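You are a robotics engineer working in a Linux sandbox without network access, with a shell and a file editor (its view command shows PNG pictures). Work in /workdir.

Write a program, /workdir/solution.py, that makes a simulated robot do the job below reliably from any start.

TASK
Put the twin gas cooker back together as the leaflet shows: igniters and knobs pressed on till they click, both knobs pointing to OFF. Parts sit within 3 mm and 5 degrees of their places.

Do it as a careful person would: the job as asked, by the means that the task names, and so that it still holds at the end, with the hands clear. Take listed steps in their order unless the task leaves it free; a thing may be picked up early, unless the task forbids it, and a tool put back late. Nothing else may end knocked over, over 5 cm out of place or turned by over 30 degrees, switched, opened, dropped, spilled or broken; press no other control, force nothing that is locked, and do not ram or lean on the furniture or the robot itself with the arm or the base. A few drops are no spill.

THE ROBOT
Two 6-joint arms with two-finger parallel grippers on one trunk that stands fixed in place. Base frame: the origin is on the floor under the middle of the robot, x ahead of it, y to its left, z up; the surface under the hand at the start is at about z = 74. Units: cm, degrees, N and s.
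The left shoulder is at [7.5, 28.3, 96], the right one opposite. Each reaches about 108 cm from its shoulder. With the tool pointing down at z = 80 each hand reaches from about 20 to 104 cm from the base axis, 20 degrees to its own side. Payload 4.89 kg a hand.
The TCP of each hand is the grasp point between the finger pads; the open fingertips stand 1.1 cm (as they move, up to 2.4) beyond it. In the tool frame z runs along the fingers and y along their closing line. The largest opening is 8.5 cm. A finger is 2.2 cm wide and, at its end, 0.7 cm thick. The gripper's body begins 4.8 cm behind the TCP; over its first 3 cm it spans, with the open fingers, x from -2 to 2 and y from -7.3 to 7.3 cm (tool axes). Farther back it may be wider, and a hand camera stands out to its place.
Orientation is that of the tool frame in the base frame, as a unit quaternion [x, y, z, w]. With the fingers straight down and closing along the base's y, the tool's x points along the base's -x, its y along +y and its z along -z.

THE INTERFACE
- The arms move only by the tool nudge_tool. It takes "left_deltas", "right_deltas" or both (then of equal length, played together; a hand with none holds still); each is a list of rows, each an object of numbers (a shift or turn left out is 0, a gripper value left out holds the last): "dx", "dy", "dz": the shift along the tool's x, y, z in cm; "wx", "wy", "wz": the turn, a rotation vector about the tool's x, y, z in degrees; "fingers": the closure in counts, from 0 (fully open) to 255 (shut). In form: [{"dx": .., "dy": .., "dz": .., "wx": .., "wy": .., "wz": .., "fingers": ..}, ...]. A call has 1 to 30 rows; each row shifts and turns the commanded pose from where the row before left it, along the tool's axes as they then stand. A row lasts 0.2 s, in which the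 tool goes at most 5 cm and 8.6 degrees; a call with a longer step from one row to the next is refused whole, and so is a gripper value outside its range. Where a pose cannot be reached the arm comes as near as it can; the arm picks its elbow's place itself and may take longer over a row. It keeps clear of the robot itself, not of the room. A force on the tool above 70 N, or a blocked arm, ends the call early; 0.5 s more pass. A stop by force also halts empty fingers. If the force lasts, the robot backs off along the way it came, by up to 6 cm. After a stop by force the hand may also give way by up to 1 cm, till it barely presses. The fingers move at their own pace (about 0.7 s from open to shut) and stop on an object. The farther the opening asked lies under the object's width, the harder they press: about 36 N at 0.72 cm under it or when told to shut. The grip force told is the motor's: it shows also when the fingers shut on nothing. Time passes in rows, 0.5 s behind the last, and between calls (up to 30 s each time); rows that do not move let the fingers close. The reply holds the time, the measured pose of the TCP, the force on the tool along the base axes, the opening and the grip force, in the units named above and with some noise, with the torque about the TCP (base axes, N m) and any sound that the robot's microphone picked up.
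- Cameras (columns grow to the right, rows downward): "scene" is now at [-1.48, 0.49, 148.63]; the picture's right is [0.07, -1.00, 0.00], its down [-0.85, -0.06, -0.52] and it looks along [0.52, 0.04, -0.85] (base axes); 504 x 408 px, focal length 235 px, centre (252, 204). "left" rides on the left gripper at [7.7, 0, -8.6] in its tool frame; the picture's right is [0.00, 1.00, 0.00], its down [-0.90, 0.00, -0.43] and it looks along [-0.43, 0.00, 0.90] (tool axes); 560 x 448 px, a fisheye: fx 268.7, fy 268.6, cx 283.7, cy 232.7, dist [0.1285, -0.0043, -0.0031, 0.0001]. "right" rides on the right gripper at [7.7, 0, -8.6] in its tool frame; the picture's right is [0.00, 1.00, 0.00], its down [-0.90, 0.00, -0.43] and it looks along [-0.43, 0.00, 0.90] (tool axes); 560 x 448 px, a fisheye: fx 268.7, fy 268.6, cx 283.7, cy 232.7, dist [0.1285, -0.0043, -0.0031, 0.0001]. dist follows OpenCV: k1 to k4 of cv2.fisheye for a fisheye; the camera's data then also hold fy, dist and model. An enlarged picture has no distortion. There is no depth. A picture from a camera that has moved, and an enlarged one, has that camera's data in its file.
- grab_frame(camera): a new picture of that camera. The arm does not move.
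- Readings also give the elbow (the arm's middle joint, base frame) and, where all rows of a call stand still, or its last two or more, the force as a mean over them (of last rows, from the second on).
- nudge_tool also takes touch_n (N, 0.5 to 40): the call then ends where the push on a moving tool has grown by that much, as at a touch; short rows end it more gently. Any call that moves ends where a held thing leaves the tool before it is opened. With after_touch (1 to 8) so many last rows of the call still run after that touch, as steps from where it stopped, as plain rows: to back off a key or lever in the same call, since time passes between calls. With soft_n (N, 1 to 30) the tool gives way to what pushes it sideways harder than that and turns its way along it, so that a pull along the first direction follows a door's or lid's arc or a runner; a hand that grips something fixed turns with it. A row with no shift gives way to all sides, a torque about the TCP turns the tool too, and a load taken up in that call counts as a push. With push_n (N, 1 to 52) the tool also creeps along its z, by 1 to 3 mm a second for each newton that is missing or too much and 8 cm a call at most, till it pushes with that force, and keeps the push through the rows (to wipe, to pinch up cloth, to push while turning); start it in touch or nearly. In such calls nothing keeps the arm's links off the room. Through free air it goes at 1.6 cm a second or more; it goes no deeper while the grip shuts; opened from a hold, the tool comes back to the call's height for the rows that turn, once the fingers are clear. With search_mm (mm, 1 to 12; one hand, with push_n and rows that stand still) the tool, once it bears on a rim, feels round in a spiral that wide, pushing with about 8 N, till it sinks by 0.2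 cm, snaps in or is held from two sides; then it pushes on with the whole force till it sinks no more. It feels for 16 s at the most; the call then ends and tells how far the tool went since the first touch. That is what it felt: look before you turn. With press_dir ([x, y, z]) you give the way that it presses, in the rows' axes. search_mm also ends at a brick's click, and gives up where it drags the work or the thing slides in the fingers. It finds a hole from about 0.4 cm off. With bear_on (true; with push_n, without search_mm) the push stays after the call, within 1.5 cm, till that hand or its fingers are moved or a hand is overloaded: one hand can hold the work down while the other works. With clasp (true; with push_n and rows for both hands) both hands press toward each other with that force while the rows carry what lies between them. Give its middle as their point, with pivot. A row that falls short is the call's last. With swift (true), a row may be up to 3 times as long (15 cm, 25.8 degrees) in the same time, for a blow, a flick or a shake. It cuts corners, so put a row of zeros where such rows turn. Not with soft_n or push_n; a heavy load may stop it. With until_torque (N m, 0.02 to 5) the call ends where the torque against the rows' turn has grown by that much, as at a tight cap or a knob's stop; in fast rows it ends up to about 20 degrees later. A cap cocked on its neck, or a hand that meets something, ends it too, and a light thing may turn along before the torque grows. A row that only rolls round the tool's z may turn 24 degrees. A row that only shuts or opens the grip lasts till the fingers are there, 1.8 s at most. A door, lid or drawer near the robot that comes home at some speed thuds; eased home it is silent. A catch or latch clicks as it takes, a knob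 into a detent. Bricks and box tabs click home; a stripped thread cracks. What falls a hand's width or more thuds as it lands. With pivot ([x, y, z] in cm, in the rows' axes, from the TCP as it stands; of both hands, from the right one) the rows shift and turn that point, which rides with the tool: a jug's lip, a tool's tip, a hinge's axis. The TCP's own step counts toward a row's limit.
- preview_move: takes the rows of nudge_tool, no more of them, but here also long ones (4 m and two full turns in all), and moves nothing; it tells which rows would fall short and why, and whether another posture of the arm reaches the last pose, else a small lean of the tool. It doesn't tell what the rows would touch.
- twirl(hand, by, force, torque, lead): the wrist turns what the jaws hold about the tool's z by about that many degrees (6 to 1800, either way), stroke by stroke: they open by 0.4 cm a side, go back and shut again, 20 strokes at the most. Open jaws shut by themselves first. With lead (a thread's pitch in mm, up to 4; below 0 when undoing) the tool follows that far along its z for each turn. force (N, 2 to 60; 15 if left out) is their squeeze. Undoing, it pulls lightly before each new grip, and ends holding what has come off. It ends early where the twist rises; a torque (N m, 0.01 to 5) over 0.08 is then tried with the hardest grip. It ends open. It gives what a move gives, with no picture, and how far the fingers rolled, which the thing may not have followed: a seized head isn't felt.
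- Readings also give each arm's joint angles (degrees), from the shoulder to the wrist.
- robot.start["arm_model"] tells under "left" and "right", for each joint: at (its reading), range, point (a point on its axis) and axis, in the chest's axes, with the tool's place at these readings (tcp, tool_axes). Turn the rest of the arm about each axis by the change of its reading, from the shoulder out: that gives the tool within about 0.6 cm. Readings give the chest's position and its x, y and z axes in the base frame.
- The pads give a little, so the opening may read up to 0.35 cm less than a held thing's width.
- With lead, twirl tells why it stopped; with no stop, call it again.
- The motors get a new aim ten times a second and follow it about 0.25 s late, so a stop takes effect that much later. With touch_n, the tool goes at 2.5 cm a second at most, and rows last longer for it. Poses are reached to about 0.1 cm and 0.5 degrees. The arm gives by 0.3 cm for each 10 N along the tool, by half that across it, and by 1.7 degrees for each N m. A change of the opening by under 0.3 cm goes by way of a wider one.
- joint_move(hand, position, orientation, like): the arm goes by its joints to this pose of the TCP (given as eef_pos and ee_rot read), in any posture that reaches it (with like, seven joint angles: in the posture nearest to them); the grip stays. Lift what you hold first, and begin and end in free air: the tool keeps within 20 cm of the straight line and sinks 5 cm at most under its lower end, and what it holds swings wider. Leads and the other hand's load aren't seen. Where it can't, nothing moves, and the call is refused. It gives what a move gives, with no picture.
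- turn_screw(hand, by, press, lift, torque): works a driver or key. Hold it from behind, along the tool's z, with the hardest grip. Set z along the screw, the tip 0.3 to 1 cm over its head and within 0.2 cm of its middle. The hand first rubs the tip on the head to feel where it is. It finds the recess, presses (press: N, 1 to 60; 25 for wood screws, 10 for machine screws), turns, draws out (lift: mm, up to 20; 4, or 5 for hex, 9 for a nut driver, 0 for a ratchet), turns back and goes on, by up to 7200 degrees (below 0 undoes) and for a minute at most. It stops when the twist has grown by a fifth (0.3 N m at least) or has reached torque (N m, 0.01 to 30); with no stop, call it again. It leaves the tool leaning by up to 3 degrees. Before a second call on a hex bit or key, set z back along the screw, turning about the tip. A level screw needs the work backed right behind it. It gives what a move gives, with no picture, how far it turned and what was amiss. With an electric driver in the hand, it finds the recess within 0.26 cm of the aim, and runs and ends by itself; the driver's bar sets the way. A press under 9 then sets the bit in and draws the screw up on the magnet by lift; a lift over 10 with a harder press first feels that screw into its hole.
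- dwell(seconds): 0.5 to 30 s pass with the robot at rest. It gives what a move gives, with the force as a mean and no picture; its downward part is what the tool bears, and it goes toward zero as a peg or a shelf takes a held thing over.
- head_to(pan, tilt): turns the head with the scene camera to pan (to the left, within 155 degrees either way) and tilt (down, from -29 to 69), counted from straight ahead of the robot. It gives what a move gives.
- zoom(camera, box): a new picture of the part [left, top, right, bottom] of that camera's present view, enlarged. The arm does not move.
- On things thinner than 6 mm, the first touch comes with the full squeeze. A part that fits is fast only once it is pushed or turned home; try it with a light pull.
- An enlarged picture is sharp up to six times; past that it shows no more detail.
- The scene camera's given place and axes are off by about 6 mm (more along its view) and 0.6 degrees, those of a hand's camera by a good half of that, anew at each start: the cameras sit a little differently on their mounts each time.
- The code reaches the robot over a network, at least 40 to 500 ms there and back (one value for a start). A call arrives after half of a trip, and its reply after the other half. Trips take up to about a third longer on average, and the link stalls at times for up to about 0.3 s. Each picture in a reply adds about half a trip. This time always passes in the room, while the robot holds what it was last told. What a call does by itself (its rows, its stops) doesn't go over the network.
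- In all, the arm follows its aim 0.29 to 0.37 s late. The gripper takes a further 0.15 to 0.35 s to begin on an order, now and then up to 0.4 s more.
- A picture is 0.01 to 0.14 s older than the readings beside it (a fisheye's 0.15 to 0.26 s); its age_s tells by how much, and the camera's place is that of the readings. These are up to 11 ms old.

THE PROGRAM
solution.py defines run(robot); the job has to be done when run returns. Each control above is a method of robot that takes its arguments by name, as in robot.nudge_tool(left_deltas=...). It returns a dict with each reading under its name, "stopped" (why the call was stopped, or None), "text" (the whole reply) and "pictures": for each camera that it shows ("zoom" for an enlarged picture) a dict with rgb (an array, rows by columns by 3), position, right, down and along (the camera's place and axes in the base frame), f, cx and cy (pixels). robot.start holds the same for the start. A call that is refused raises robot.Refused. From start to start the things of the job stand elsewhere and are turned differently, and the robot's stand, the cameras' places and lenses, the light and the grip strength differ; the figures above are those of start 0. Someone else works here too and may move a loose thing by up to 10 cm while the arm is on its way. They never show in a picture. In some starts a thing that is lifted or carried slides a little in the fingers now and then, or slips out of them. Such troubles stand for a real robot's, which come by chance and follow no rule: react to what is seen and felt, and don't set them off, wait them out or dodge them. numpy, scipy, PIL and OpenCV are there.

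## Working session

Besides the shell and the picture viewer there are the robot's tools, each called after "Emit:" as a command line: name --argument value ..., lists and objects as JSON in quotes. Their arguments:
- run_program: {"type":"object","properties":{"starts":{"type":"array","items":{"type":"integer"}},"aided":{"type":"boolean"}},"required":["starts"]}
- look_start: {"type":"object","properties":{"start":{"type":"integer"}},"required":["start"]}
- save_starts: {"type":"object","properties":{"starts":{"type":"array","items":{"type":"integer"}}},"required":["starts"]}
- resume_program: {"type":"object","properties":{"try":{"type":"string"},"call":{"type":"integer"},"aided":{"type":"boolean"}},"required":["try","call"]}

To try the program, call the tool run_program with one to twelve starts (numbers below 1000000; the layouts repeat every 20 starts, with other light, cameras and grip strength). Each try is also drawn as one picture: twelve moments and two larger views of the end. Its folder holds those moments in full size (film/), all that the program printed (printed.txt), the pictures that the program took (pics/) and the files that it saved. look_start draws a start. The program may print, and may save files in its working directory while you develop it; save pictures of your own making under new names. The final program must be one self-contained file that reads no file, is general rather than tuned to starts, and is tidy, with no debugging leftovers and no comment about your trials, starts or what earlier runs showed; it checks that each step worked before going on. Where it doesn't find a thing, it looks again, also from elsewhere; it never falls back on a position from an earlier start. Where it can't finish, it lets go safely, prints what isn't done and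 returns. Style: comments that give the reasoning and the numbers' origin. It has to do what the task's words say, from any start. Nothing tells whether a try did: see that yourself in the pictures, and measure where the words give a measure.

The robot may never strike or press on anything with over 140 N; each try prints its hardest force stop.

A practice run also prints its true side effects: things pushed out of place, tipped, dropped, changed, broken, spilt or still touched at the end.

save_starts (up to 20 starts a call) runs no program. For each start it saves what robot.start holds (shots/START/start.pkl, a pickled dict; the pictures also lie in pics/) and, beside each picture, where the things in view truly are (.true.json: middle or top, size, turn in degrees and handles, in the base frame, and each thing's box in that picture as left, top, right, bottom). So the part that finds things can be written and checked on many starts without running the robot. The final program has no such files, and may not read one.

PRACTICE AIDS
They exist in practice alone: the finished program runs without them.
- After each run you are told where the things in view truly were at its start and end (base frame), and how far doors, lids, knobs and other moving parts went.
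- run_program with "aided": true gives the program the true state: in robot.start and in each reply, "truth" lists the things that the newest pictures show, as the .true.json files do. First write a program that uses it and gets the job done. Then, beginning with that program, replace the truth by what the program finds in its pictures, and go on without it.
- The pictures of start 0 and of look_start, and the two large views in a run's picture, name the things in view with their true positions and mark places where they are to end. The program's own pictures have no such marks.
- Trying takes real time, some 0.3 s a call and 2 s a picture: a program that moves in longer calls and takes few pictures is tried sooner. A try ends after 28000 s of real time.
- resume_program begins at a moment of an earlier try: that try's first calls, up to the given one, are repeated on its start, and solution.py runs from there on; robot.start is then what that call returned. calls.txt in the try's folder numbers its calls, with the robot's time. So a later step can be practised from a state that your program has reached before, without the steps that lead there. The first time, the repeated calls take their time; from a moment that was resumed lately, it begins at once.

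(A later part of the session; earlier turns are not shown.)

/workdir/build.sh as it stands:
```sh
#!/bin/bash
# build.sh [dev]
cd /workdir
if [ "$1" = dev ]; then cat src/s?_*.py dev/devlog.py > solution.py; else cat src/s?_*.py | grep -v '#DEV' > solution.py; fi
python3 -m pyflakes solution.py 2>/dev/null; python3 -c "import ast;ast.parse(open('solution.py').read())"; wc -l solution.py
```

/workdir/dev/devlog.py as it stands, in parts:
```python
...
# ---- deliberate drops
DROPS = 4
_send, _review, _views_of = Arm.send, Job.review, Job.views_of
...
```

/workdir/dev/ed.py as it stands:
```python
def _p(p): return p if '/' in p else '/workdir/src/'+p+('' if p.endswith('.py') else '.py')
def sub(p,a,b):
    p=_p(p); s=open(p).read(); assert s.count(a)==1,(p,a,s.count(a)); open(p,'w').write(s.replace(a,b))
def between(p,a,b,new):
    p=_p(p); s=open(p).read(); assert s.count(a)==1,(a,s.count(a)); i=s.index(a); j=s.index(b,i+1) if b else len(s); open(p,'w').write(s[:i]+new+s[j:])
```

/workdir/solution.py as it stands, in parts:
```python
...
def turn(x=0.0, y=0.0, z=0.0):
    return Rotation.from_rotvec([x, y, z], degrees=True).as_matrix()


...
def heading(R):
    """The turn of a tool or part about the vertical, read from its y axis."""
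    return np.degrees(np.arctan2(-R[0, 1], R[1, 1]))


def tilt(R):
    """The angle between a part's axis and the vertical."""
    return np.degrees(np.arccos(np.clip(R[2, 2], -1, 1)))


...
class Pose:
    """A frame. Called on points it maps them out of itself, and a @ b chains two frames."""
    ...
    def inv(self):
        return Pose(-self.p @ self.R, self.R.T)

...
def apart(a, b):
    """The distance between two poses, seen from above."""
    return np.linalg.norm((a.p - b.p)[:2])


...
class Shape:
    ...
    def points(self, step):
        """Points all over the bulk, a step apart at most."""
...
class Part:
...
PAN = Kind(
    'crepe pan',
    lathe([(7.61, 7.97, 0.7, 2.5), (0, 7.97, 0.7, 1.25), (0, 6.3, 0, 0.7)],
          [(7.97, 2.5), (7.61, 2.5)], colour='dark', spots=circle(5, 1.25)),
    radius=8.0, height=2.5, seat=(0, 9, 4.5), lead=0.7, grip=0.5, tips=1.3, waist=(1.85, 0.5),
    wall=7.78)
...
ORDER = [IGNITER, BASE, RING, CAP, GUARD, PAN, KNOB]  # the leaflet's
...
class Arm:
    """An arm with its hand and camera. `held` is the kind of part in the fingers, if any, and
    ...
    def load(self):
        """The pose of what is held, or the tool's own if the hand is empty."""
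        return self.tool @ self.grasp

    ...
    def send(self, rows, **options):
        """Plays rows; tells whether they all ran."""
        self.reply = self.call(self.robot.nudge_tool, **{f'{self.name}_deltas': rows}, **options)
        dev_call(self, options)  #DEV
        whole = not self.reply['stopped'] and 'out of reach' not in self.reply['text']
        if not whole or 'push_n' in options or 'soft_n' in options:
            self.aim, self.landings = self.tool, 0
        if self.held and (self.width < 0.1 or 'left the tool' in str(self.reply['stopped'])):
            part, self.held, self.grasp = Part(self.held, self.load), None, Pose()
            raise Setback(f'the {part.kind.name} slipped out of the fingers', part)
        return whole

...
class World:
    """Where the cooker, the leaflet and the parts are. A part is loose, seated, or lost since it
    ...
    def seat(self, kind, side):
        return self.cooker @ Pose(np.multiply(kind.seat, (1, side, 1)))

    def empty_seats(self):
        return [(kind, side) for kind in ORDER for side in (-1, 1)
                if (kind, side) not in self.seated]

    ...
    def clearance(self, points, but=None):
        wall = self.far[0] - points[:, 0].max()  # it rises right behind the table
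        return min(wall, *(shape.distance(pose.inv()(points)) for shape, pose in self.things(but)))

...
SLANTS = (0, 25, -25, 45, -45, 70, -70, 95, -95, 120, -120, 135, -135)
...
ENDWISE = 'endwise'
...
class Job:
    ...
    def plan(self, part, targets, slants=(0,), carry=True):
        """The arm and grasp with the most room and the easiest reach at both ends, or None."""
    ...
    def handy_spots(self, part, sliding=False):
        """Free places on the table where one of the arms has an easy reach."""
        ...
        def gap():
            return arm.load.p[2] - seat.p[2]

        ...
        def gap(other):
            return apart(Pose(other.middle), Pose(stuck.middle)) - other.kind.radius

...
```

Emit:
run_program --starts '[712,713,714,715,716,717,718,719,1720,2741,3762,4783]'

```text
start 712: the program ran to its end; ended at 728 s after 335 calls; force stops 0; side effects: none; picture: runs/030_start712/film.png
truly, at the start (base frame, cm): cooker body middle [52.6, 11.6, 77.2], turned -93.0 degrees; burner base middle [45.1, 38.5, 75.2], turned -83.0 degrees; flame ring middle [32.5, 39.3, 74.8], turned 169.0 degrees; burner cap middle [57.4, 36.4, 74.6], turned -71.0 degrees; wind guard middle [40.9, 55.1, 76.6], turned 91.0 degrees; crepe pan middle [65.0, 51.0, 75.2], turned -178.0 degrees; burner base middle [42.1, -11.4, 75.2], turned 175.0 degrees; flame ring middle [62.4, -15.2, 74.8], turned -53.0 degrees; burner cap middle [45.7, -24.0, 74.6], turned -104.0 degrees; wind guard middle [59.8, -30.7, 76.6], turned -169.0 degrees; crepe pan middle [40.9, -39.2, 75.2], turned 101.0 degrees; spark igniter middle [29.6, 4.1, 75.5], turned 59.0 degrees; gas knob middle [38.0, -18.9, 75.3], turned 16.0 degrees; spark igniter middle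 [33.5, -6.5, 75.5], turned 76.0 degrees; gas knob middle [35.2, 28.7, 75.3], turned -180.0 degrees; leaflet middle [77.9, 10.0, 87.3], turned -90.0 degrees
truly, at the end (base frame, cm): cooker body middle [52.6, 11.6, 77.2], turned -93.0 degrees; wind guard middle [55.2, 20.5, 81.6], turned 43.0 degrees; crepe pan middle [55.2, 20.5, 84.7], turned 175.0 degrees; wind guard middle [54.1, 2.5, 81.6], turned -142.0 degrees; crepe pan middle [54.1, 2.5, 84.7], turned 171.0 degrees; gas knob middle [42.8, 3.1, 80.5], turned -93.0 degrees; gas knob middle [43.8, 21.1, 80.5], turned -93.0 degrees; bottle plate middle [42.5, -84.0, 75.7], turned -94.0 degrees
grip [18.3, 17.0]
The cooker is together.

start 713: the program ran to its end; ended at 669 s after 338 calls; force stops 0; side effects: none; picture: runs/030_start713/film.png
truly, at the start (base frame, cm): cooker body middle [52.5, 4.4, 77.2], turned -90.0 degrees; burner base middle [41.3, 28.3, 75.2], turned 161.0 degrees; flame ring middle [32.9, 33.4, 74.8], turned -158.0 degrees; burner cap middle [50.6, 29.2, 74.6], turned -146.0 degrees; wind guard middle [40.1, 49.2, 76.6], turned -30.0 degrees; crepe pan middle [64.8, 46.2, 75.2], turned -120.0 degrees; burner base middle [31.9, -11.9, 75.2], turned 87.0 degrees; flame ring middle [63.7, -27.1, 74.8], turned -170.0 degrees; burner cap middle [41.5, -21.1, 74.6], turned -179.0 degrees; wind guard middle [59.6, -44.7, 76.6], turned -1.0 degrees; crepe pan middle [37.4, -36.4, 75.2], turned 79.0 degrees; spark igniter middle [34.1, 19.7, 75.5], turned -125.0 degrees; gas knob middle [31.0, 9.1, 75.3], turned -160.0 degrees; spark igniter middle [50.5, -20.0, 75.5], turned -67.0 degrees; gas knob middle [29.2, -1.8, 75.3], turned 115.0 degrees;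 leaflet middle [77.9, 5.0, 87.3], turned -90.0 degrees
truly, at the end (base frame, cm): cooker body middle [52.5, 4.4, 77.2], turned -90.0 degrees; wind guard middle [54.5, 13.4, 81.6], turned -92.0 degrees; crepe pan middle [54.5, 13.4, 84.7], turned -166.0 degrees; wind guard middle [54.5, -4.6, 81.6], turned 27.0 degrees; crepe pan middle [54.6, -4.6, 84.7], turned 124.0 degrees; gas knob middle [43.3, 13.4, 80.5], turned -90.0 degrees; gas knob middle [43.2, -4.6, 80.5], turned -90.0 degrees
grip [28.3, 30.3]
The cooker is together.

start 714: the program ran to its end; ended at 985 s after 511 calls; force stops 0; side effects: none; picture: runs/030_start714/film.png
truly, at the start (base frame, cm): cooker body middle [47.7, 4.7, 77.2], turned -90.0 degrees; burner base middle [22.4, 9.4, 75.2], turned 9.0 degrees; flame ring middle [27.5, 27.7, 74.8], turned 68.0 degrees; burner cap middle [42.5, 31.0, 74.6], turned 41.0 degrees; wind guard middle [29.1, 47.9, 76.6], turned 155.0 degrees; crepe pan middle [53.0, 46.7, 75.2], turned -4.0 degrees; burner base middle [55.2, -25.8, 75.2], turned 143.0 degrees; flame ring middle [34.9, -23.4, 74.8], turned 145.0 degrees; burner cap middle [45.7, -26.6, 74.6], turned -158.0 degrees; wind guard middle [54.8, -43.6, 76.6], turned -49.0 degrees; crepe pan middle [28.8, -40.2, 75.2], turned -108.0 degrees; spark igniter middle [25.6, -0.3, 75.5], turned 161.0 degrees; gas knob middle [25.6, 19.5, 75.3], turned -94.0 degrees; spark igniter middle [33.8, -16.6, 75.5], turned -18.0 degrees; gas knob middle [30.3, 7.9, 75.3], turned -78.0 degrees; leaflet middle [72.8, 6.2, 87.3], turned -89.0 degrees
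truly, at the end (base frame, cm): cooker body middle [47.7, 4.7, 77.2], turned -90.0 degrees; wind guard middle [49.7, 13.6, 81.6], turned 50.0 degrees; crepe pan middle [49.7, 13.6, 84.7], turned -48.0 degrees; wind guard middle [49.7, -4.3, 81.6], turned 11.0 degrees; crepe pan middle [49.7, -4.3, 84.7], turned -12.0 degrees; gas knob middle [38.4, 13.7, 80.5], turned -90.0 degrees; gas knob middle [38.4, -4.3, 80.5], turned -90.0 degrees
grip [21.3, 20.6]
Looking again: the burner base slipped out of the fingers.
MISS [ 0.27  0.07 -1.96] [0. 0. 0.] F [1.2, 0.7, -0.1]
sighted burner base 0.90 [ 55.1 -25.6  75.2] 
inspected burner base 0.96 n=3 [ 55.2 -25.6  75.2] 
Looking again: the burner base is not where it was seen.
sighted burner base 0.81 [ 62.6 -29.9  75.2] 
inspected burner base 0.96 n=3 [ 62.6 -29.9  75.2] 
RESTAND flame ring left tilt 0->0 tool 25->25 to [27. -0. 74.]
RESTAND crepe pan right tilt 0->0 tool 0->0 to [ 53. -40.  74.]
The cooker is together.

start 715: the program ran to its end; ended at 654 s after 341 calls; force stops 0; side effects: none; picture: runs/030_start715/film.png
truly, at the start (base frame, cm): cooker body middle [51.1, 4.7, 77.2], turned -90.0 degrees; burner base middle [49.4, 29.2, 75.2], turned 81.0 degrees; flame ring middle [31.3, 13.2, 74.8], turned 14.0 degrees; burner cap middle [59.2, 29.7, 74.6], turned 3.0 degrees; wind guard middle [37.1, 48.5, 76.6], turned 139.0 degrees; crepe pan middle [68.7, 47.4, 75.2], turned -35.0 degrees; burner base middle [50.3, -20.9, 75.2], turned -22.0 degrees; flame ring middle [60.4, -21.6, 74.8], turned 166.0 degrees; burner cap middle [37.4, -21.7, 74.6], turned 53.0 degrees; wind guard middle [68.2, -40.3, 76.6], turned -152.0 degrees; crepe pan middle [40.9, -36.8, 75.2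], turned -99.0 degrees; spark igniter middle [29.6, -13.2, 75.5], turned -140.0 degrees; gas knob middle [35.7, 30.7, 75.3], turned -34.0 degrees; spark igniter middle [29.4, -20.6, 75.5], turned 153.0 degrees; gas knob middle [31.4, -1.1, 75.3], turned -155.0 degrees; leaflet middle [77.9, 5.0, 87.3], turned -90.0 degrees
truly, at the end (base frame, cm): cooker body middle [51.1, 4.7, 77.2], turned -90.0 degrees; wind guard middle [53.2, 13.6, 81.6], turned 63.0 degrees; crepe pan middle [53.2, 13.6, 84.7], turned -85.0 degrees; wind guard middle [53.0, -4.4, 81.6], turned -124.0 degrees; crepe pan middle [53.1, -4.4, 84.7], turned -50.0 degrees; gas knob middle [41.9, 13.7, 80.5], turned -90.0 degrees; gas knob middle [41.8, -4.3, 80.5], turned -90.0 degrees
grip [24.1, 34.9]
The cooker is together.

start 716: the program ran to its end; ended at 965 s after 458 calls; force stops 0; side effects: none; picture: runs/030_start716/film.png
truly, at the start (base frame, cm): cooker body middle [52.5, 0.0, 77.2], turned -90.0 degrees; burner base middle [42.4, 32.6, 75.2], turned -106.0 degrees; flame ring middle [52.3, 27.8, 74.8], turned -69.0 degrees; burner cap middle [67.9, 27.5, 74.6], turned 67.0 degrees; wind guard middle [41.0, 47.0, 76.6], turned -16.0 degrees; crepe pan middle [62.3, 44.9, 75.2], turned 48.0 degrees; burner base middle [34.0, -10.8, 75.2], turned -102.0 degrees; flame ring middle [58.6, -23.9, 74.8], turned 21.0 degrees; burner cap middle [35.3, -25.3, 74.6], turned -107.0 degrees; wind guard middle [63.2, -39.4, 76.6], turned -29.0 degrees; crepe pan middle [33.8, -45.7, 75.2], turned -124.0 degrees; spark igniter middle [47.4, -24.9, 75.5], turned 108.0 degrees; gas knob middle [31.7, 7.7, 75.3], turned 22.0 degrees; spark igniter middle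 [34.3, 14.8, 75.5], turned -50.0 degrees; gas knob middle [34.1, -1.0, 75.3], turned 103.0 degrees; leaflet middle [76.8, -0.9, 87.3], turned -90.0 degrees
truly, at the end (base frame, cm): cooker body middle [52.5, 0.0, 77.2], turned -90.0 degrees; wind guard middle [54.5, 8.9, 81.6], turned -74.0 degrees; crepe pan middle [54.4, 8.9, 84.7], turned 20.0 degrees; wind guard middle [54.6, -9.1, 81.6], turned 0.0 degrees; crepe pan middle [54.4, -9.1, 84.7], turned -93.0 degrees; gas knob middle [43.2, 9.0, 80.5], turned -90.0 degrees; gas knob middle [43.2, -9.0, 80.5], turned -90.0 degrees
grip [24.1, 24.2]
stop ['move', 'lift'] stopped in row 5 (left hand): the held thing left the tool; the commanded pose is now the 
Looking again: the flame ring slipped out of the fingers.
sighted flame ring 0.69 [52.3 28.  74.8] 
inspected flame ring 0.97 n=3 [52.3 28.  74.8] 
stop ['move', 'travel'] stopped in row 8 (left hand): the held thing left the tool; the commanded pose is now the 
Looking again: the wind guard slipped out of the fingers.
sighted wind guard 0.90 [41.2 46.9 76.6] 
inspected wind guard 0.92 n=3 [41.2 47.  76.6] 
The cooker is together.

start 717: the program ran to its end; ended at 637 s after 341 calls; force stops 0; side effects: none; picture: runs/030_start717/film.png
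truly, at the start (base frame, cm): cooker body middle [57.5, 5.0, 77.2], turned -90.0 degrees; burner base middle [45.6, 37.2, 75.2], turned -15.0 degrees; flame ring middle [67.3, 28.1, 74.8], turned -131.0 degrees; burner cap middle [39.0, 21.9, 74.6], turned 89.0 degrees; wind guard middle [41.3, 49.3, 76.6], turned -179.0 degrees; crepe pan middle [64.4, 45.2, 75.2], turned 95.0 degrees; burner base middle [61.1, -20.7, 75.2], turned -75.0 degrees; flame ring middle [73.6, -20.9, 74.8], turned -94.0 degrees; burner cap middle [44.7, -22.8, 74.6], turned -179.0 degrees; wind guard middle [61.1, -35.8, 76.6], turned -79.0 degrees; crepe pan middle [42.2, -39.4, 75.2], turned 175.0 degrees; spark igniter middle [37.6, -10.3, 75.5], turned -19.0 degrees; gas knob middle [40.1, 15.1, 75.3], turned -180.0 degrees; spark igniter middle [39.0, 1.9, 75.5], turned 40.0 degrees; gas knob middle [52.4, -19.5, 75.3], turned -180.0 degrees; leaflet middle [82.9, 5.0, 87.3], turned -90.0 degrees
truly, at the end (base frame, cm): cooker body middle [57.5, 5.0, 77.2], turned -90.0 degrees; wind guard middle [59.5, 14.0, 81.6], turned 136.0 degrees; crepe pan middle [59.6, 14.0, 84.7], turned 49.0 degrees; wind guard middle [59.5, -4.1, 81.6], turned -46.0 degrees; crepe pan middle [59.6, -4.1, 84.7], turned -125.0 degrees; gas knob middle [48.2, 14.0, 80.5], turned -90.0 degrees; gas knob middle [48.2, -4.0, 80.5], turned -90.0 degrees
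grip [29.2, 29.3]
The cooker is together.

start 718: the program ran to its end; ended at 719 s after 343 calls; force stops 0; side effects: none; picture: runs/030_start718/film.png
truly, at the start (base frame, cm): cooker body middle [67.4, -0.6, 77.2], turned -87.0 degrees; burner base middle [57.3, 23.6, 75.2], turned -116.0 degrees; flame ring middle [78.3, 25.5, 74.8], turned 16.0 degrees; burner cap middle [69.1, 23.3, 74.6], turned 63.0 degrees; wind guard middle [55.8, 47.3, 76.6], turned 68.0 degrees; crepe pan middle [81.4, 41.9, 75.2], turned 85.0 degrees; burner base middle [47.3, -9.2, 75.2], turned -143.0 degrees; flame ring middle [73.3, -26.9, 74.8], turned 136.0 degrees; burner cap middle [47.1, -22.4, 74.6], turned -60.0 degrees; wind guard middle [73.2, -43.9, 76.6], turned -101.0 degrees; crepe pan middle [50.7, -40.4, 75.2], turned -86.0 degrees; spark igniter middle [50.8, 10.4, 75.5], turned 30.0 degrees; gas knob middle [53.1, 34.6, 75.3], turned 91.0 degrees; spark igniter middle [49.0, -1.6, 75.5], turned -51.0 degrees; gas knob middle [49.6, 26.1, 75.3], turned -82.0 degrees
truly, at the end (base frame, cm): cooker body middle [67.4, -0.6, 77.2], turned -87.0 degrees; burner base middle [69.0, 8.4, 80.2], turned -98.0 degrees; wind guard middle [69.0, 8.4, 81.6], turned 23.0 degrees; crepe pan middle [68.9, 8.4, 84.7], turned 44.0 degrees; wind guard middle [69.9, -9.4, 81.6], turned -83.0 degrees; crepe pan middle [69.9, -9.6, 84.7], turned -40.0 degrees; gas knob middle [57.7, 7.9, 80.5], turned -87.0 degrees; gas knob middle [58.6, -10.1, 80.5], turned -87.0 degrees
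grip [18.3, 20.3]
The cooker is together.

start 719: the program ran to its end; ended at 779 s after 373 calls; force stops 0; side effects: none; picture: runs/030_start719/film.png
truly, at the start (base frame, cm): cooker body middle [57.5, 0.0, 77.2], turned -90.0 degrees; burner base middle [37.6, 11.1, 75.2], turned 3.0 degrees; flame ring middle [44.9, 31.4, 74.8], turned -47.0 degrees; burner cap middle [61.6, 23.3, 74.6], turned -90.0 degrees; wind guard middle [44.6, 47.1, 76.6], turned 71.0 degrees; crepe pan middle [67.1, 42.6, 75.2], turned -75.0 degrees; burner base middle [34.9, -8.0, 75.2], turned -83.0 degrees; flame ring middle [64.1, -30.2, 74.8], turned 54.0 degrees; burner cap middle [38.0, -17.0, 74.6], turned 149.0 degrees; wind guard middle [70.4, -47.6, 76.6], turned -131.0 degrees; crepe pan middle [38.8, -41.7, 75.2], turned 51.0 degrees; spark igniter middle [38.3, 29.9, 75.5], turned 104.0 degrees; gas knob middle [35.7, 21.5, 75.3], turned 122.0 degrees; spark igniter middle [41.6, 2.1, 75.5], turned 13.0 degrees; gas knob middle [49.5, -24.0, 75.3], turned 173.0 degrees; leaflet middle [82.1, -3.5, 87.3], turned -89.0 degrees
truly, at the end (base frame, cm): cooker body middle [57.5, 0.0, 77.2], turned -90.0 degrees; wind guard middle [59.4, 9.1, 81.6], turned 25.0 degrees; crepe pan middle [59.4, 9.1, 84.7], turned -109.0 degrees; wind guard middle [59.5, -9.0, 81.6], turned -86.0 degrees; crepe pan middle [59.5, -9.0, 84.7], turned 109.0 degrees; gas knob middle [48.2, 9.0, 80.5], turned -90.0 degrees; gas knob middle [48.2, -9.0, 80.5], turned -91.0 degrees
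grip [18.3, 18.9]
Looking again: the fingers missed the flame ring.
sighted flame ring 0.82 [ 58.2 -28.   74.8] 
inspected flame ring 0.97 n=3 [ 58.1 -28.   74.8] 
The cooker is together.

start 1720: the program ran to its end; ended at 688 s after 350 calls; force stops 0; side effects: none; picture: runs/030_start1720/film.png
truly, at the start (base frame, cm): cooker body middle [52.4, 5.9, 77.2], turned -90.0 degrees; burner base middle [34.0, 34.0, 75.2], turned 103.0 degrees; flame ring middle [53.2, 32.3, 74.8], turned 103.0 degrees; burner cap middle [66.2, 31.9, 74.6], turned -9.0 degrees; wind guard middle [35.4, 50.5, 76.6], turned -36.0 degrees; crepe pan middle [57.0, 52.4, 75.2], turned 66.0 degrees; burner base middle [56.2, -25.1, 75.2], turned 50.0 degrees; flame ring middle [45.3, -24.6, 74.8], turned -98.0 degrees; burner cap middle [32.1, -18.7, 74.6], turned 158.0 degrees; wind guard middle [60.1, -40.3, 76.6], turned 100.0 degrees; crepe pan middle [34.5, -40.4, 75.2], turned 26.0 degrees; spark igniter middle [32.2, 23.8, 75.5], turned 89.0 degrees; gas knob middle [41.1, 29.4, 75.3], turned 97.0 degrees; spark igniter middle [45.3, -14.4, 75.5], turned -93.0 degrees; gas knob middle [31.3, -4.4, 75.3], turned -77.0 degrees; leaflet middle [77.8, 5.6, 87.3], turned -90.0 degrees
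truly, at the end (base frame, cm): cooker body middle [52.4, 5.9, 77.2], turned -90.0 degrees; wind guard middle [54.4, 15.0, 81.6], turned -111.0 degrees; crepe pan middle [54.5, 14.9, 84.7], turned 26.0 degrees; wind guard middle [54.4, -3.0, 81.6], turned 132.0 degrees; crepe pan middle [54.4, -3.1, 84.7], turned 59.0 degrees; gas knob middle [43.1, 14.9, 80.5], turned -90.0 degrees; gas knob middle [43.1, -3.1, 80.5], turned -90.0 degrees
grip [24.7, 26.4]
The cooker is together.

start 2741: the program ran to its end; ended at 733 s after 375 calls; force stops 0; side effects: none; picture: runs/030_start2741/film.png
truly, at the start (base frame, cm): cooker body middle [50.7, 11.4, 77.2], turned -93.0 degrees; burner base middle [36.2, 37.2, 75.2], turned 73.0 degrees; flame ring middle [48.6, 38.3, 74.8], turned -153.0 degrees; burner cap middle [63.2, 38.8, 74.6], turned 123.0 degrees; wind guard middle [38.4, 56.4, 76.6], turned -47.0 degrees; crepe pan middle [58.4, 52.9, 75.2], turned -84.0 degrees; burner base middle [63.9, -17.7, 75.2], turned -116.0 degrees; flame ring middle [54.6, -18.3, 74.8], turned 100.0 degrees; burner cap middle [45.4, -12.8, 74.6], turned 43.0 degrees; wind guard middle [66.0, -31.4, 76.6], turned -8.0 degrees; crepe pan middle [38.7, -36.8, 75.2], turned 5.0 degrees; spark igniter middle [38.3, -19.2, 75.5], turned 58.0 degrees; gas knob middle [31.8, -6.0, 75.3], turned -1.0 degrees; spark igniter middle [30.9, 23.4, 75.5], turned 27.0 degrees; gas knob middle [32.6, 3.8, 75.3], turned 10.0 degrees; leaflet middle [77.9, 10.0, 87.3], turned -90.0 degrees
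truly, at the end (base frame, cm): cooker body middle [50.7, 11.4, 77.2], turned -93.0 degrees; wind guard middle [53.2, 20.2, 81.6], turned -109.0 degrees; crepe pan middle [53.2, 20.2, 84.7], turned -101.0 degrees; wind guard middle [52.3, 2.2, 81.6], turned 38.0 degrees; crepe pan middle [52.2, 2.3, 84.7], turned 76.0 degrees; gas knob middle [41.0, 2.9, 80.5], turned -93.0 degrees; gas knob middle [41.9, 20.8, 80.5], turned -93.0 degrees; bottle plate middle [42.5, -84.0, 75.7], turned -94.0 degrees
grip [18.8, 16.5]
stop ['move', 'travel'] stopped in row 9 (left hand): the held thing left the tool; the commanded pose is now the 
Looking again: the crepe pan slipped out of the fingers.
sighted crepe pan 0.55 [58.3 53.2 75.2] 
inspected crepe pan 0.97 n=3 [58.3 53.3 75.2] 
The cooker is together.

start 3762: the program ran to its end; ended at 771 s after 343 calls; force stops 0; side effects: none; picture: runs/030_start3762/film.png
truly, at the start (base frame, cm): cooker body middle [53.1, 9.4, 77.2], turned -91.0 degrees; burner base middle [46.6, 39.6, 75.2], turned -95.0 degrees; flame ring middle [54.6, 35.9, 74.8], turned -84.0 degrees; burner cap middle [66.6, 41.2, 74.6], turned 84.0 degrees; wind guard middle [34.9, 53.2, 76.6], turned 20.0 degrees; crepe pan middle [57.4, 59.4, 75.2], turned -92.0 degrees; burner base middle [37.5, -24.7, 75.2], turned 140.0 degrees; flame ring middle [58.6, -14.5, 74.8], turned -163.0 degrees; burner cap middle [33.3, -8.7, 74.6], turned -113.0 degrees; wind guard middle [62.7, -29.3, 76.6], turned -122.0 degrees; crepe pan middle [39.2, -38.3, 75.2], turned 93.0 degrees; spark igniter middle [29.7, 31.8, 75.5], turned -17.0 degrees; gas knob middle [40.6, 33.1, 75.3], turned -102.0 degrees; spark igniter middle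 [35.9, 32.7, 75.5], turned -86.0 degrees; gas knob middle [31.3, 14.1, 75.3], turned -35.0 degrees; leaflet middle [77.9, 10.0, 87.3], turned -90.0 degrees
truly, at the end (base frame, cm): cooker body middle [53.1, 9.4, 77.2], turned -91.0 degrees; wind guard middle [55.3, 18.4, 81.6], turned -27.0 degrees; crepe pan middle [55.4, 18.3, 84.7], turned -136.0 degrees; wind guard middle [54.9, 0.4, 81.6], turned -92.0 degrees; crepe pan middle [54.9, 0.4, 84.7], turned 168.0 degrees; gas knob middle [44.0, 18.6, 80.5], turned -92.0 degrees; gas knob middle [43.7, 0.6, 80.5], turned -91.0 degrees; bottle plate middle [42.5, -84.0, 75.7], turned -94.0 degrees
grip [23.4, 24.2]
The cooker is together.

start 4783: the program ran to its end; ended at 763 s after 363 calls; force stops 0; side effects: none; picture: runs/030_start4783/film.png
truly, at the start (base frame, cm): cooker body middle [60.0, 7.6, 77.2], turned -89.0 degrees; burner base middle [41.6, 18.2, 75.2], turned -22.0 degrees; flame ring middle [40.5, 29.1, 74.8], turned 173.0 degrees; burner cap middle [64.8, 32.8, 74.6], turned -43.0 degrees; wind guard middle [48.0, 43.0, 76.6], turned -89.0 degrees; crepe pan middle [69.1, 49.2, 75.2], turned -157.0 degrees; burner base middle [39.9, -4.0, 75.2], turned 91.0 degrees; flame ring middle [61.7, -22.5, 74.8], turned -135.0 degrees; burner cap middle [52.2, -19.4, 74.6], turned -161.0 degrees; wind guard middle [77.7, -38.4, 76.6], turned -27.0 degrees; crepe pan middle [50.2, -40.3, 75.2], turned 93.0 degrees; spark igniter middle [50.3, 31.2, 75.5], turned -141.0 degrees; gas knob middle [41.9, 10.8, 75.3], turned -52.0 degrees; spark igniter middle [45.8, 32.5, 75.5], turned 89.0 degrees; gas knob middle [43.1, -21.0, 75.3], turned -168.0 degrees
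truly, at the end (base frame, cm): cooker body middle [60.0, 7.6, 77.2], turned -89.0 degrees; wind guard middle [61.8, 16.7, 81.6], turned -121.0 degrees; crepe pan middle [61.8, 16.7, 84.7], turned 162.0 degrees; wind guard middle [62.2, -1.3, 81.6], turned 5.0 degrees; crepe pan middle [62.2, -1.3, 84.7], turned 155.0 degrees; gas knob middle [50.5, 16.5, 80.5], turned -89.0 degrees; gas knob middle [50.9, -1.5, 80.5], turned -89.0 degrees
grip [26.0, 24.1]
Looking again: the gas knob is not where it was seen.
sighted gas knob 0.85 [41.5 16.6 75.3] 
inspected gas knob 0.91 n=3 [41.5 16.7 75.3] 
The cooker is together.
```

```bash
cd /workdir; ls runs | tail -3; grep -n -B6 -A4 'MISS \[ 0.27' runs/030_start714/log.txt | cut -c1-260; echo ----; grep -n -B8 'fingers missed' runs/030_start719/log.txt | cut -c1-230; echo ----; grep -h '^end ' runs/030_*/log.txt runs/027_*/log.txt | python3 -c "
import sys,re,collections,numpy as np
D=collections.defaultdict(list)
for l in sys.stdin:
    m=re.match(r'end (\w+ \w+) \[(.*?)\] (\S+) (\S+)',l); p=np.array(m[2].split(),float); D[m[1]].append((np.hypot(*p[:2]),abs(p[2]),float(m[3]),abs(float(m[4])) if 'knob' in m[1] else 0))
for k,v in D.items(): v=np.array(v); print(k,len(v),'mean',v.mean(0).round(2),'max',v.max(0).round(2))
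"
```

```text
030_start717
030_start718
030_start719
118-    grip/move r t 198.6 [55.03, -25.87, 76.57] y-0 t0.1 F [-0.4, -1.0, 0.0] T [-0.02, 0.01, 0.03] w 6.81 {'touch_n': 5}  
119-    grip/set_fingers r t 200.7 [55.04, -25.87, 76.58] y-0 t0.1 F [-0.5, 0.9, -0.7] T [0.01, -0.02, -0.01] w 4.96   
120-    lift/move r t 203.1 [54.97, -25.77, 78.78] y-0 t0.1 F [-1.4, 0.5, 6.7] T [-0.01, 0.03, -0.01] w 0.01   
121-SETBACK the burner base slipped out of the fingers
122-    let_go/set_fingers r t 204.8 [54.96, -25.77, 78.82] y-0 t0.1 F [0.0, 0.0, 1.0] T [0.03, 0.0, -0.02] w 1.02   
123-    back_off/move r t 208.4 [54.69, -25.69, 98.94] y-0 t0.1 F [1.2, 0.7, -0.1] T [0.0, 0.04, -0.03] w 1.02   
124:MISS [ 0.27  0.07 -1.96] [0. 0. 0.] F [1.2, 0.7, -0.1]
125-    back_off/move r t 209.9 [55.06, -25.76, 97.14] y-0 t0.1 F [0.0, -0.4, -0.7] T [0.02, 0.0, -0.03] w 1.02   
126-    travel/move r t 213.8 [44.78, -52.05, 106.11] y-0 t0.1 F [0.7, 0.5, 0.1] T [0.02, 0.02, 0.04] w 1.02   
127-    travel/move l t 217.2 [48.62, 40.79, 109.88] y0 t10.0 F [0.2, 1.1, 0.6] T [0.0, 0.01, 0.02] w 8.49   
128-    pic 028_look_round_
----
164-    travel/move l t 256.3 [45.09, 51.83, 105.92] y0 t0.3 F [0.2, 0.1, -0.1] T [0.0, 0.03, -0.04] w 6.1   
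165-== flame ring -1 right yaws -0 30 lean 0
166-    travel/move r t 261.4 [64.12, -30.16, 81.5] y0 t0.2 F [0.0, 1.1, -0.2] T [-0.02, 0.0, -0.04] w 6.4   
167-    pic 035_approach_
168-close flame ring 0.96 moved 0.07 
169-    grip/move r t 263.5 [64.07, -30.17, 78.45] y0 t0.2 F [1.2, 0.1, -0.1] T [-0.02, -0.01, 0.03] w 6.4   
170-    grip/move r t 265.9 [64.18, -30.17, 76.28] y0 t0.2 F [0.4, 0.6, -0.3] T [0.03, 0.01, 0.0] w 6.4 {'touch_n': 5}  
171-    grip/set_fingers r t 267.7 [64.18, -30.16, 76.41] y0 t0.2 F [-0.8, 0.2, 2.8] T [0.0, 0.03, 0.02] w 0.0   
172:SETBACK the fingers missed the flame ring
----
spark igniter 48 mean [0.03 0.   0.   0.  ] max [0.05 0.   0.   0.  ]
burner base 48 mean [0.04 0.   0.   0.  ] max [0.08 0.   0.   0.  ]
flame ring 48 mean [0.06 0.   0.   0.  ] max [0.13 0.   0.   0.  ]
burner cap 48 mean [0.08 0.   0.   0.  ] max [0.21 0.   0.   0.  ]
wind guard 48 mean [0.08 0.   0.   0.  ] max [0.22 0.   0.   0.  ]
crepe pan 48 mean [0.09 0.   0.   0.  ] max [0.19 0.   0.   0.  ]
gas knob 48 mean [0.03 0.   0.   0.26] max [0.09 0.   0.   0.9 ]
```

View /workdir/runs/030_start714/film.png

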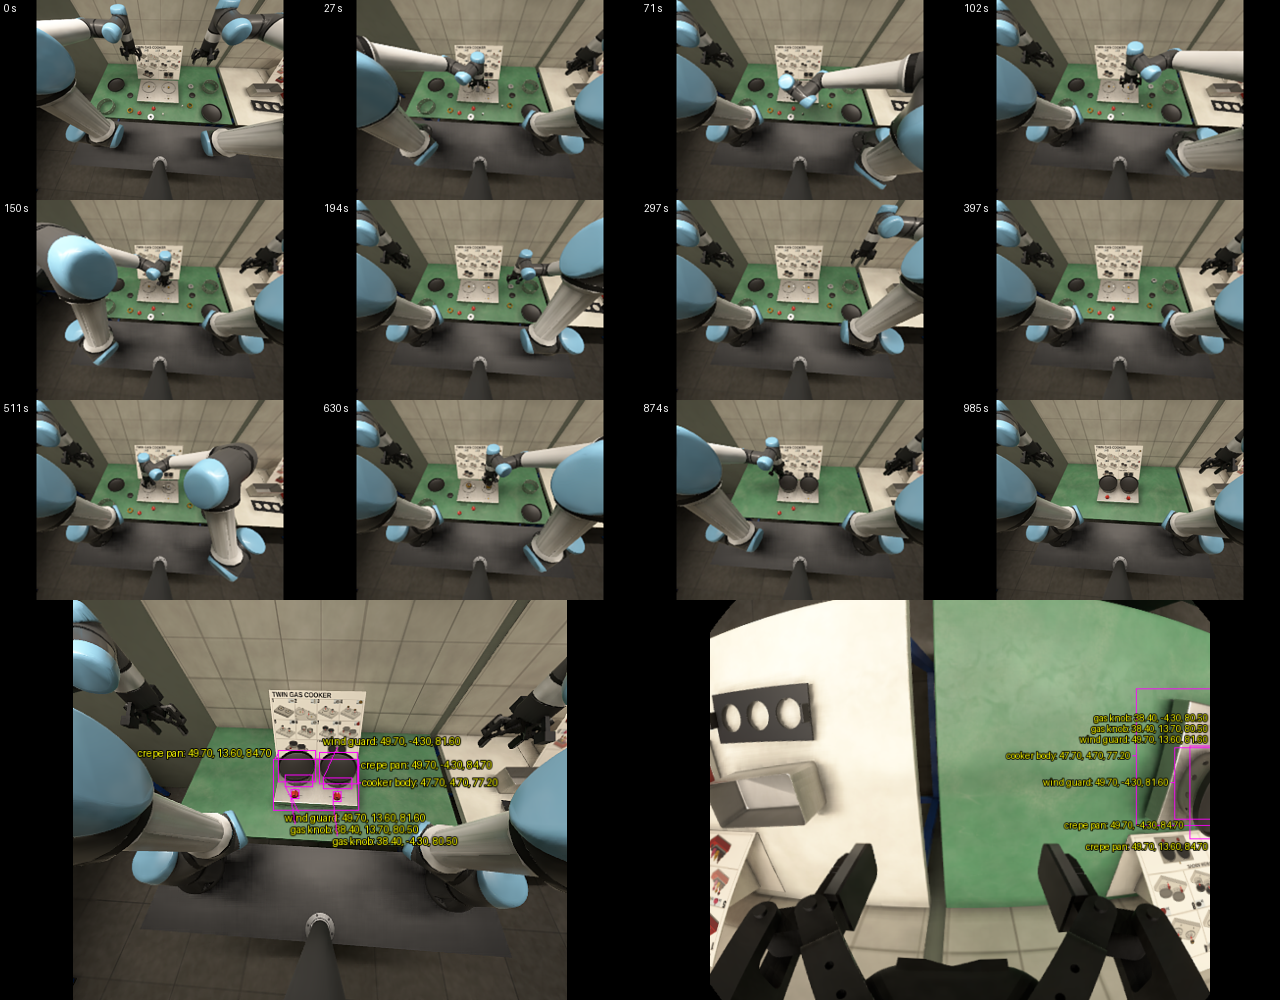

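```bash
cd /workdir/dev; python3 - <<'EOF'
from ed import *
sub('s4_arm',"""        if not whole or 'push_n' in options or 'soft_n' in options:
            self.aim, self.landings = self.tool, 0
        if self.held and (self.width < 0.1 or 'left the tool' in str(self.reply['stopped'])):
""","""        slipped = self.held and (self.width < 0.1 or 'left the tool' in str(self.reply['stopped']))
        if slipped or not whole or 'push_n' in options or 'soft_n' in options:
            self.aim, self.landings = self.tool, 0
        if slipped:
""")
EOF
cd ..; ./build.sh; awk 'length>100 {print FILENAME": "FNR": "length}' solution.py; ./build.sh dev; sed -i 's/^DROPS = 4/DROPS = 0/' solution.py
cat > dev/t47.py <<'EOF'
"""planning only, on mixed layouts"""
import sys,os,pickle,json,glob,time
os.makedirs('/tmp/pl',exist_ok=True); os.chdir('/tmp/pl')
exec(compile(open('/workdir/solution.py').read(),'solution.py','exec'))
def dev(*a): pass
L=[]
for n in range(20):
    T={(t['name'],*t['centre']):t for f in glob.glob(f'/workdir/shots/{n}/pics/*.true.json') for t in json.load(open(f))['things']}.values()
    b=[t for t in T if t['name']=='cooker body'][0]; R=turn(z=b['yaw']+90); ck=Pose(np.array([*b['centre'][:2],79])+R@(2,0,0),R)
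    L.append((ck,[(k,np.array(t['centre'][:2])) for t in T for k in ORDER if k.name==t['name']]))
st=pickle.load(open('/workdir/shots/0/start.pkl','rb'))
class Rb:
    start=st
    class Refused(Exception): pass
Arm.can_follow=lambda s,t:True
Job.park=lambda s,a:None
World.green=lambda s,p:1.0
seed0,count=int(sys.argv[1]),int(sys.argv[2])
for seed in range(seed0,seed0+count):
    rng=np.random.default_rng(seed); a,b=rng.integers(20,size=2); ck=L[a][0]; ck=Pose(ck.p+(0,rng.uniform(-3,3),0),turn(z=rng.uniform(-4,4)))
    flip=rng.choice([1,-1]); job=Job(Rb); w=job.world=World(ck,ck@Pose((14,0,-5)))
    w.near=np.array([ck.p[0]-31,-75+ck.p[1]]); w.far=np.array([ck.p[0]+35,ck.p[1]+70])
    for arm in job.arms: arm.strength=rng.uniform(15,33)
    for k,p in L[b][1]:
        q=L[b][0].inv()([*p,74])*(1,flip,1)
        for _ in range(50):
            pose=Pose(ck(q)+(*rng.normal(0,1.5,2),0),turn(z=rng.uniform(0,360)))
            if w.clearance(pose(k.shape.points(1)))>1.8 and pose.p[0]>21: break
        else: pose=Pose(ck(q))
        w.loose.append(Part(k,pose))
    notes=[]; n=0
    while w.empty_seats() and n<30:
        n+=1; kind,side=w.empty_seats()[0]
        part=max([p for p in w.loose if p.kind is kind],key=lambda p:side*p.pose.p[1])
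        if job.plan(part,[w.seat(kind,side)]): w.loose.remove(part); w.seated.append((kind,side)); continue
        stuck=part; gap=lambda o:apart(Pose(o.middle),Pose(stuck.middle))-o.kind.radius
        for part in [stuck]+sorted([p for p in w.loose if p is not stuck and gap(p)<stuck.kind.radius+6],key=gap):
            sliding=part.kind is PAN; plan=job.plan(part,job.handy_spots(part,sliding),(*SLANTS,ENDWISE),carry=not sliding)
            if plan: break
        if not plan: notes.append(f'STUCK {kind.name} {stuck.pose.p[:2].round()}'); break
        notes.append(f'{part.kind.name.split()[1]}{part.pose.p[:2].round()}->{plan.target.p[:2].round()}'+(f' tilt{tilt(plan.target.R):.0f}' if tilt(plan.target.R)>1 else '')); part.pose=Pose([*plan.target.p[:2],74],turn(z=heading(plan.target.R)))
    if notes: print(seed,'ck',ck.p[:2].round(),'FAIL' if w.empty_seats() else 'ok',notes[:6],flush=True)
print('done')
EOF
cd dev; export OMP_NUM_THREADS=1 OPENBLAS_NUM_THREADS=1; (timeout 560 python3 t47.py 0 100 > /tmp/pl_a.txt 2>&1 &); timeout 560 python3 t47.py 100 100 > /tmp/pl_b.txt 2>&1; sleep 10; cat /tmp/pl_a.txt /tmp/pl_b.txt | grep -c ok; grep -hv ' ok ' /tmp/pl_a.txt /tmp/pl_b.txt | cut -c1-260; tail -qn1 /tmp/pl_a.txt /tmp/pl_b.txt | cut -c1-100
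```

```text
1722 solution.py
1823 solution.py
9
done
85 ck [50.  5.] ok ['pan[29. 50.]->[49. 46.]']
done
```

```bash
cd /workdir; pgrep -af 't47|mock' ; wc -l /tmp/pl_a.txt /tmp/pl_b.txt; cat /tmp/pl_a.txt /tmp/pl_b.txt | cut -c1-200; grep -n 'slipped = ' src/s4_arm.py; grep -n '^DROPS' solution.py
```

```text
  8 /tmp/pl_a.txt
  4 /tmp/pl_b.txt
 12 total
10 ck [53.  3.] ok ['pan[30. 44.]->[46. 48.]']
17 ck [50.  3.] ok ['pan[29. 48.]->[49. 48.]']
34 ck [53. 14.] ok ['base[33. 43.]->[45. 51.]']
56 ck [49.  7.] ok ['pan[27. 52.]->[47. 52.]']
82 ck [50.  7.] ok ['pan[31. 48.]->[51. 48.]']
85 ck [50.  5.] ok ['pan[29. 50.]->[49. 46.]']
91 ck [50.  7.] ok ['pan[30. 50.]->[46. 58.]']
done
119 ck [54. 13.] ok ['pan[30. 54.]->[46. 58.]']
174 ck [49. 12.] ok ['pan[25. 51.]->[45. 55.]']
186 ck [54.  7.] ok ['pan[30. 48.]->[46. 52.]']
done
133:        slipped = self.held and (self.width < 0.1 or 'left the tool' in str(self.reply['stopped']))
1798:DROPS = 0
```

```bash
cd /workdir; ./build.sh dev; sed -i 's/^DROPS = 4/DROPS = 2/' solution.py; grep -n '^DROPS' solution.py
```

```text
1823 solution.py
1798:DROPS = 2
```

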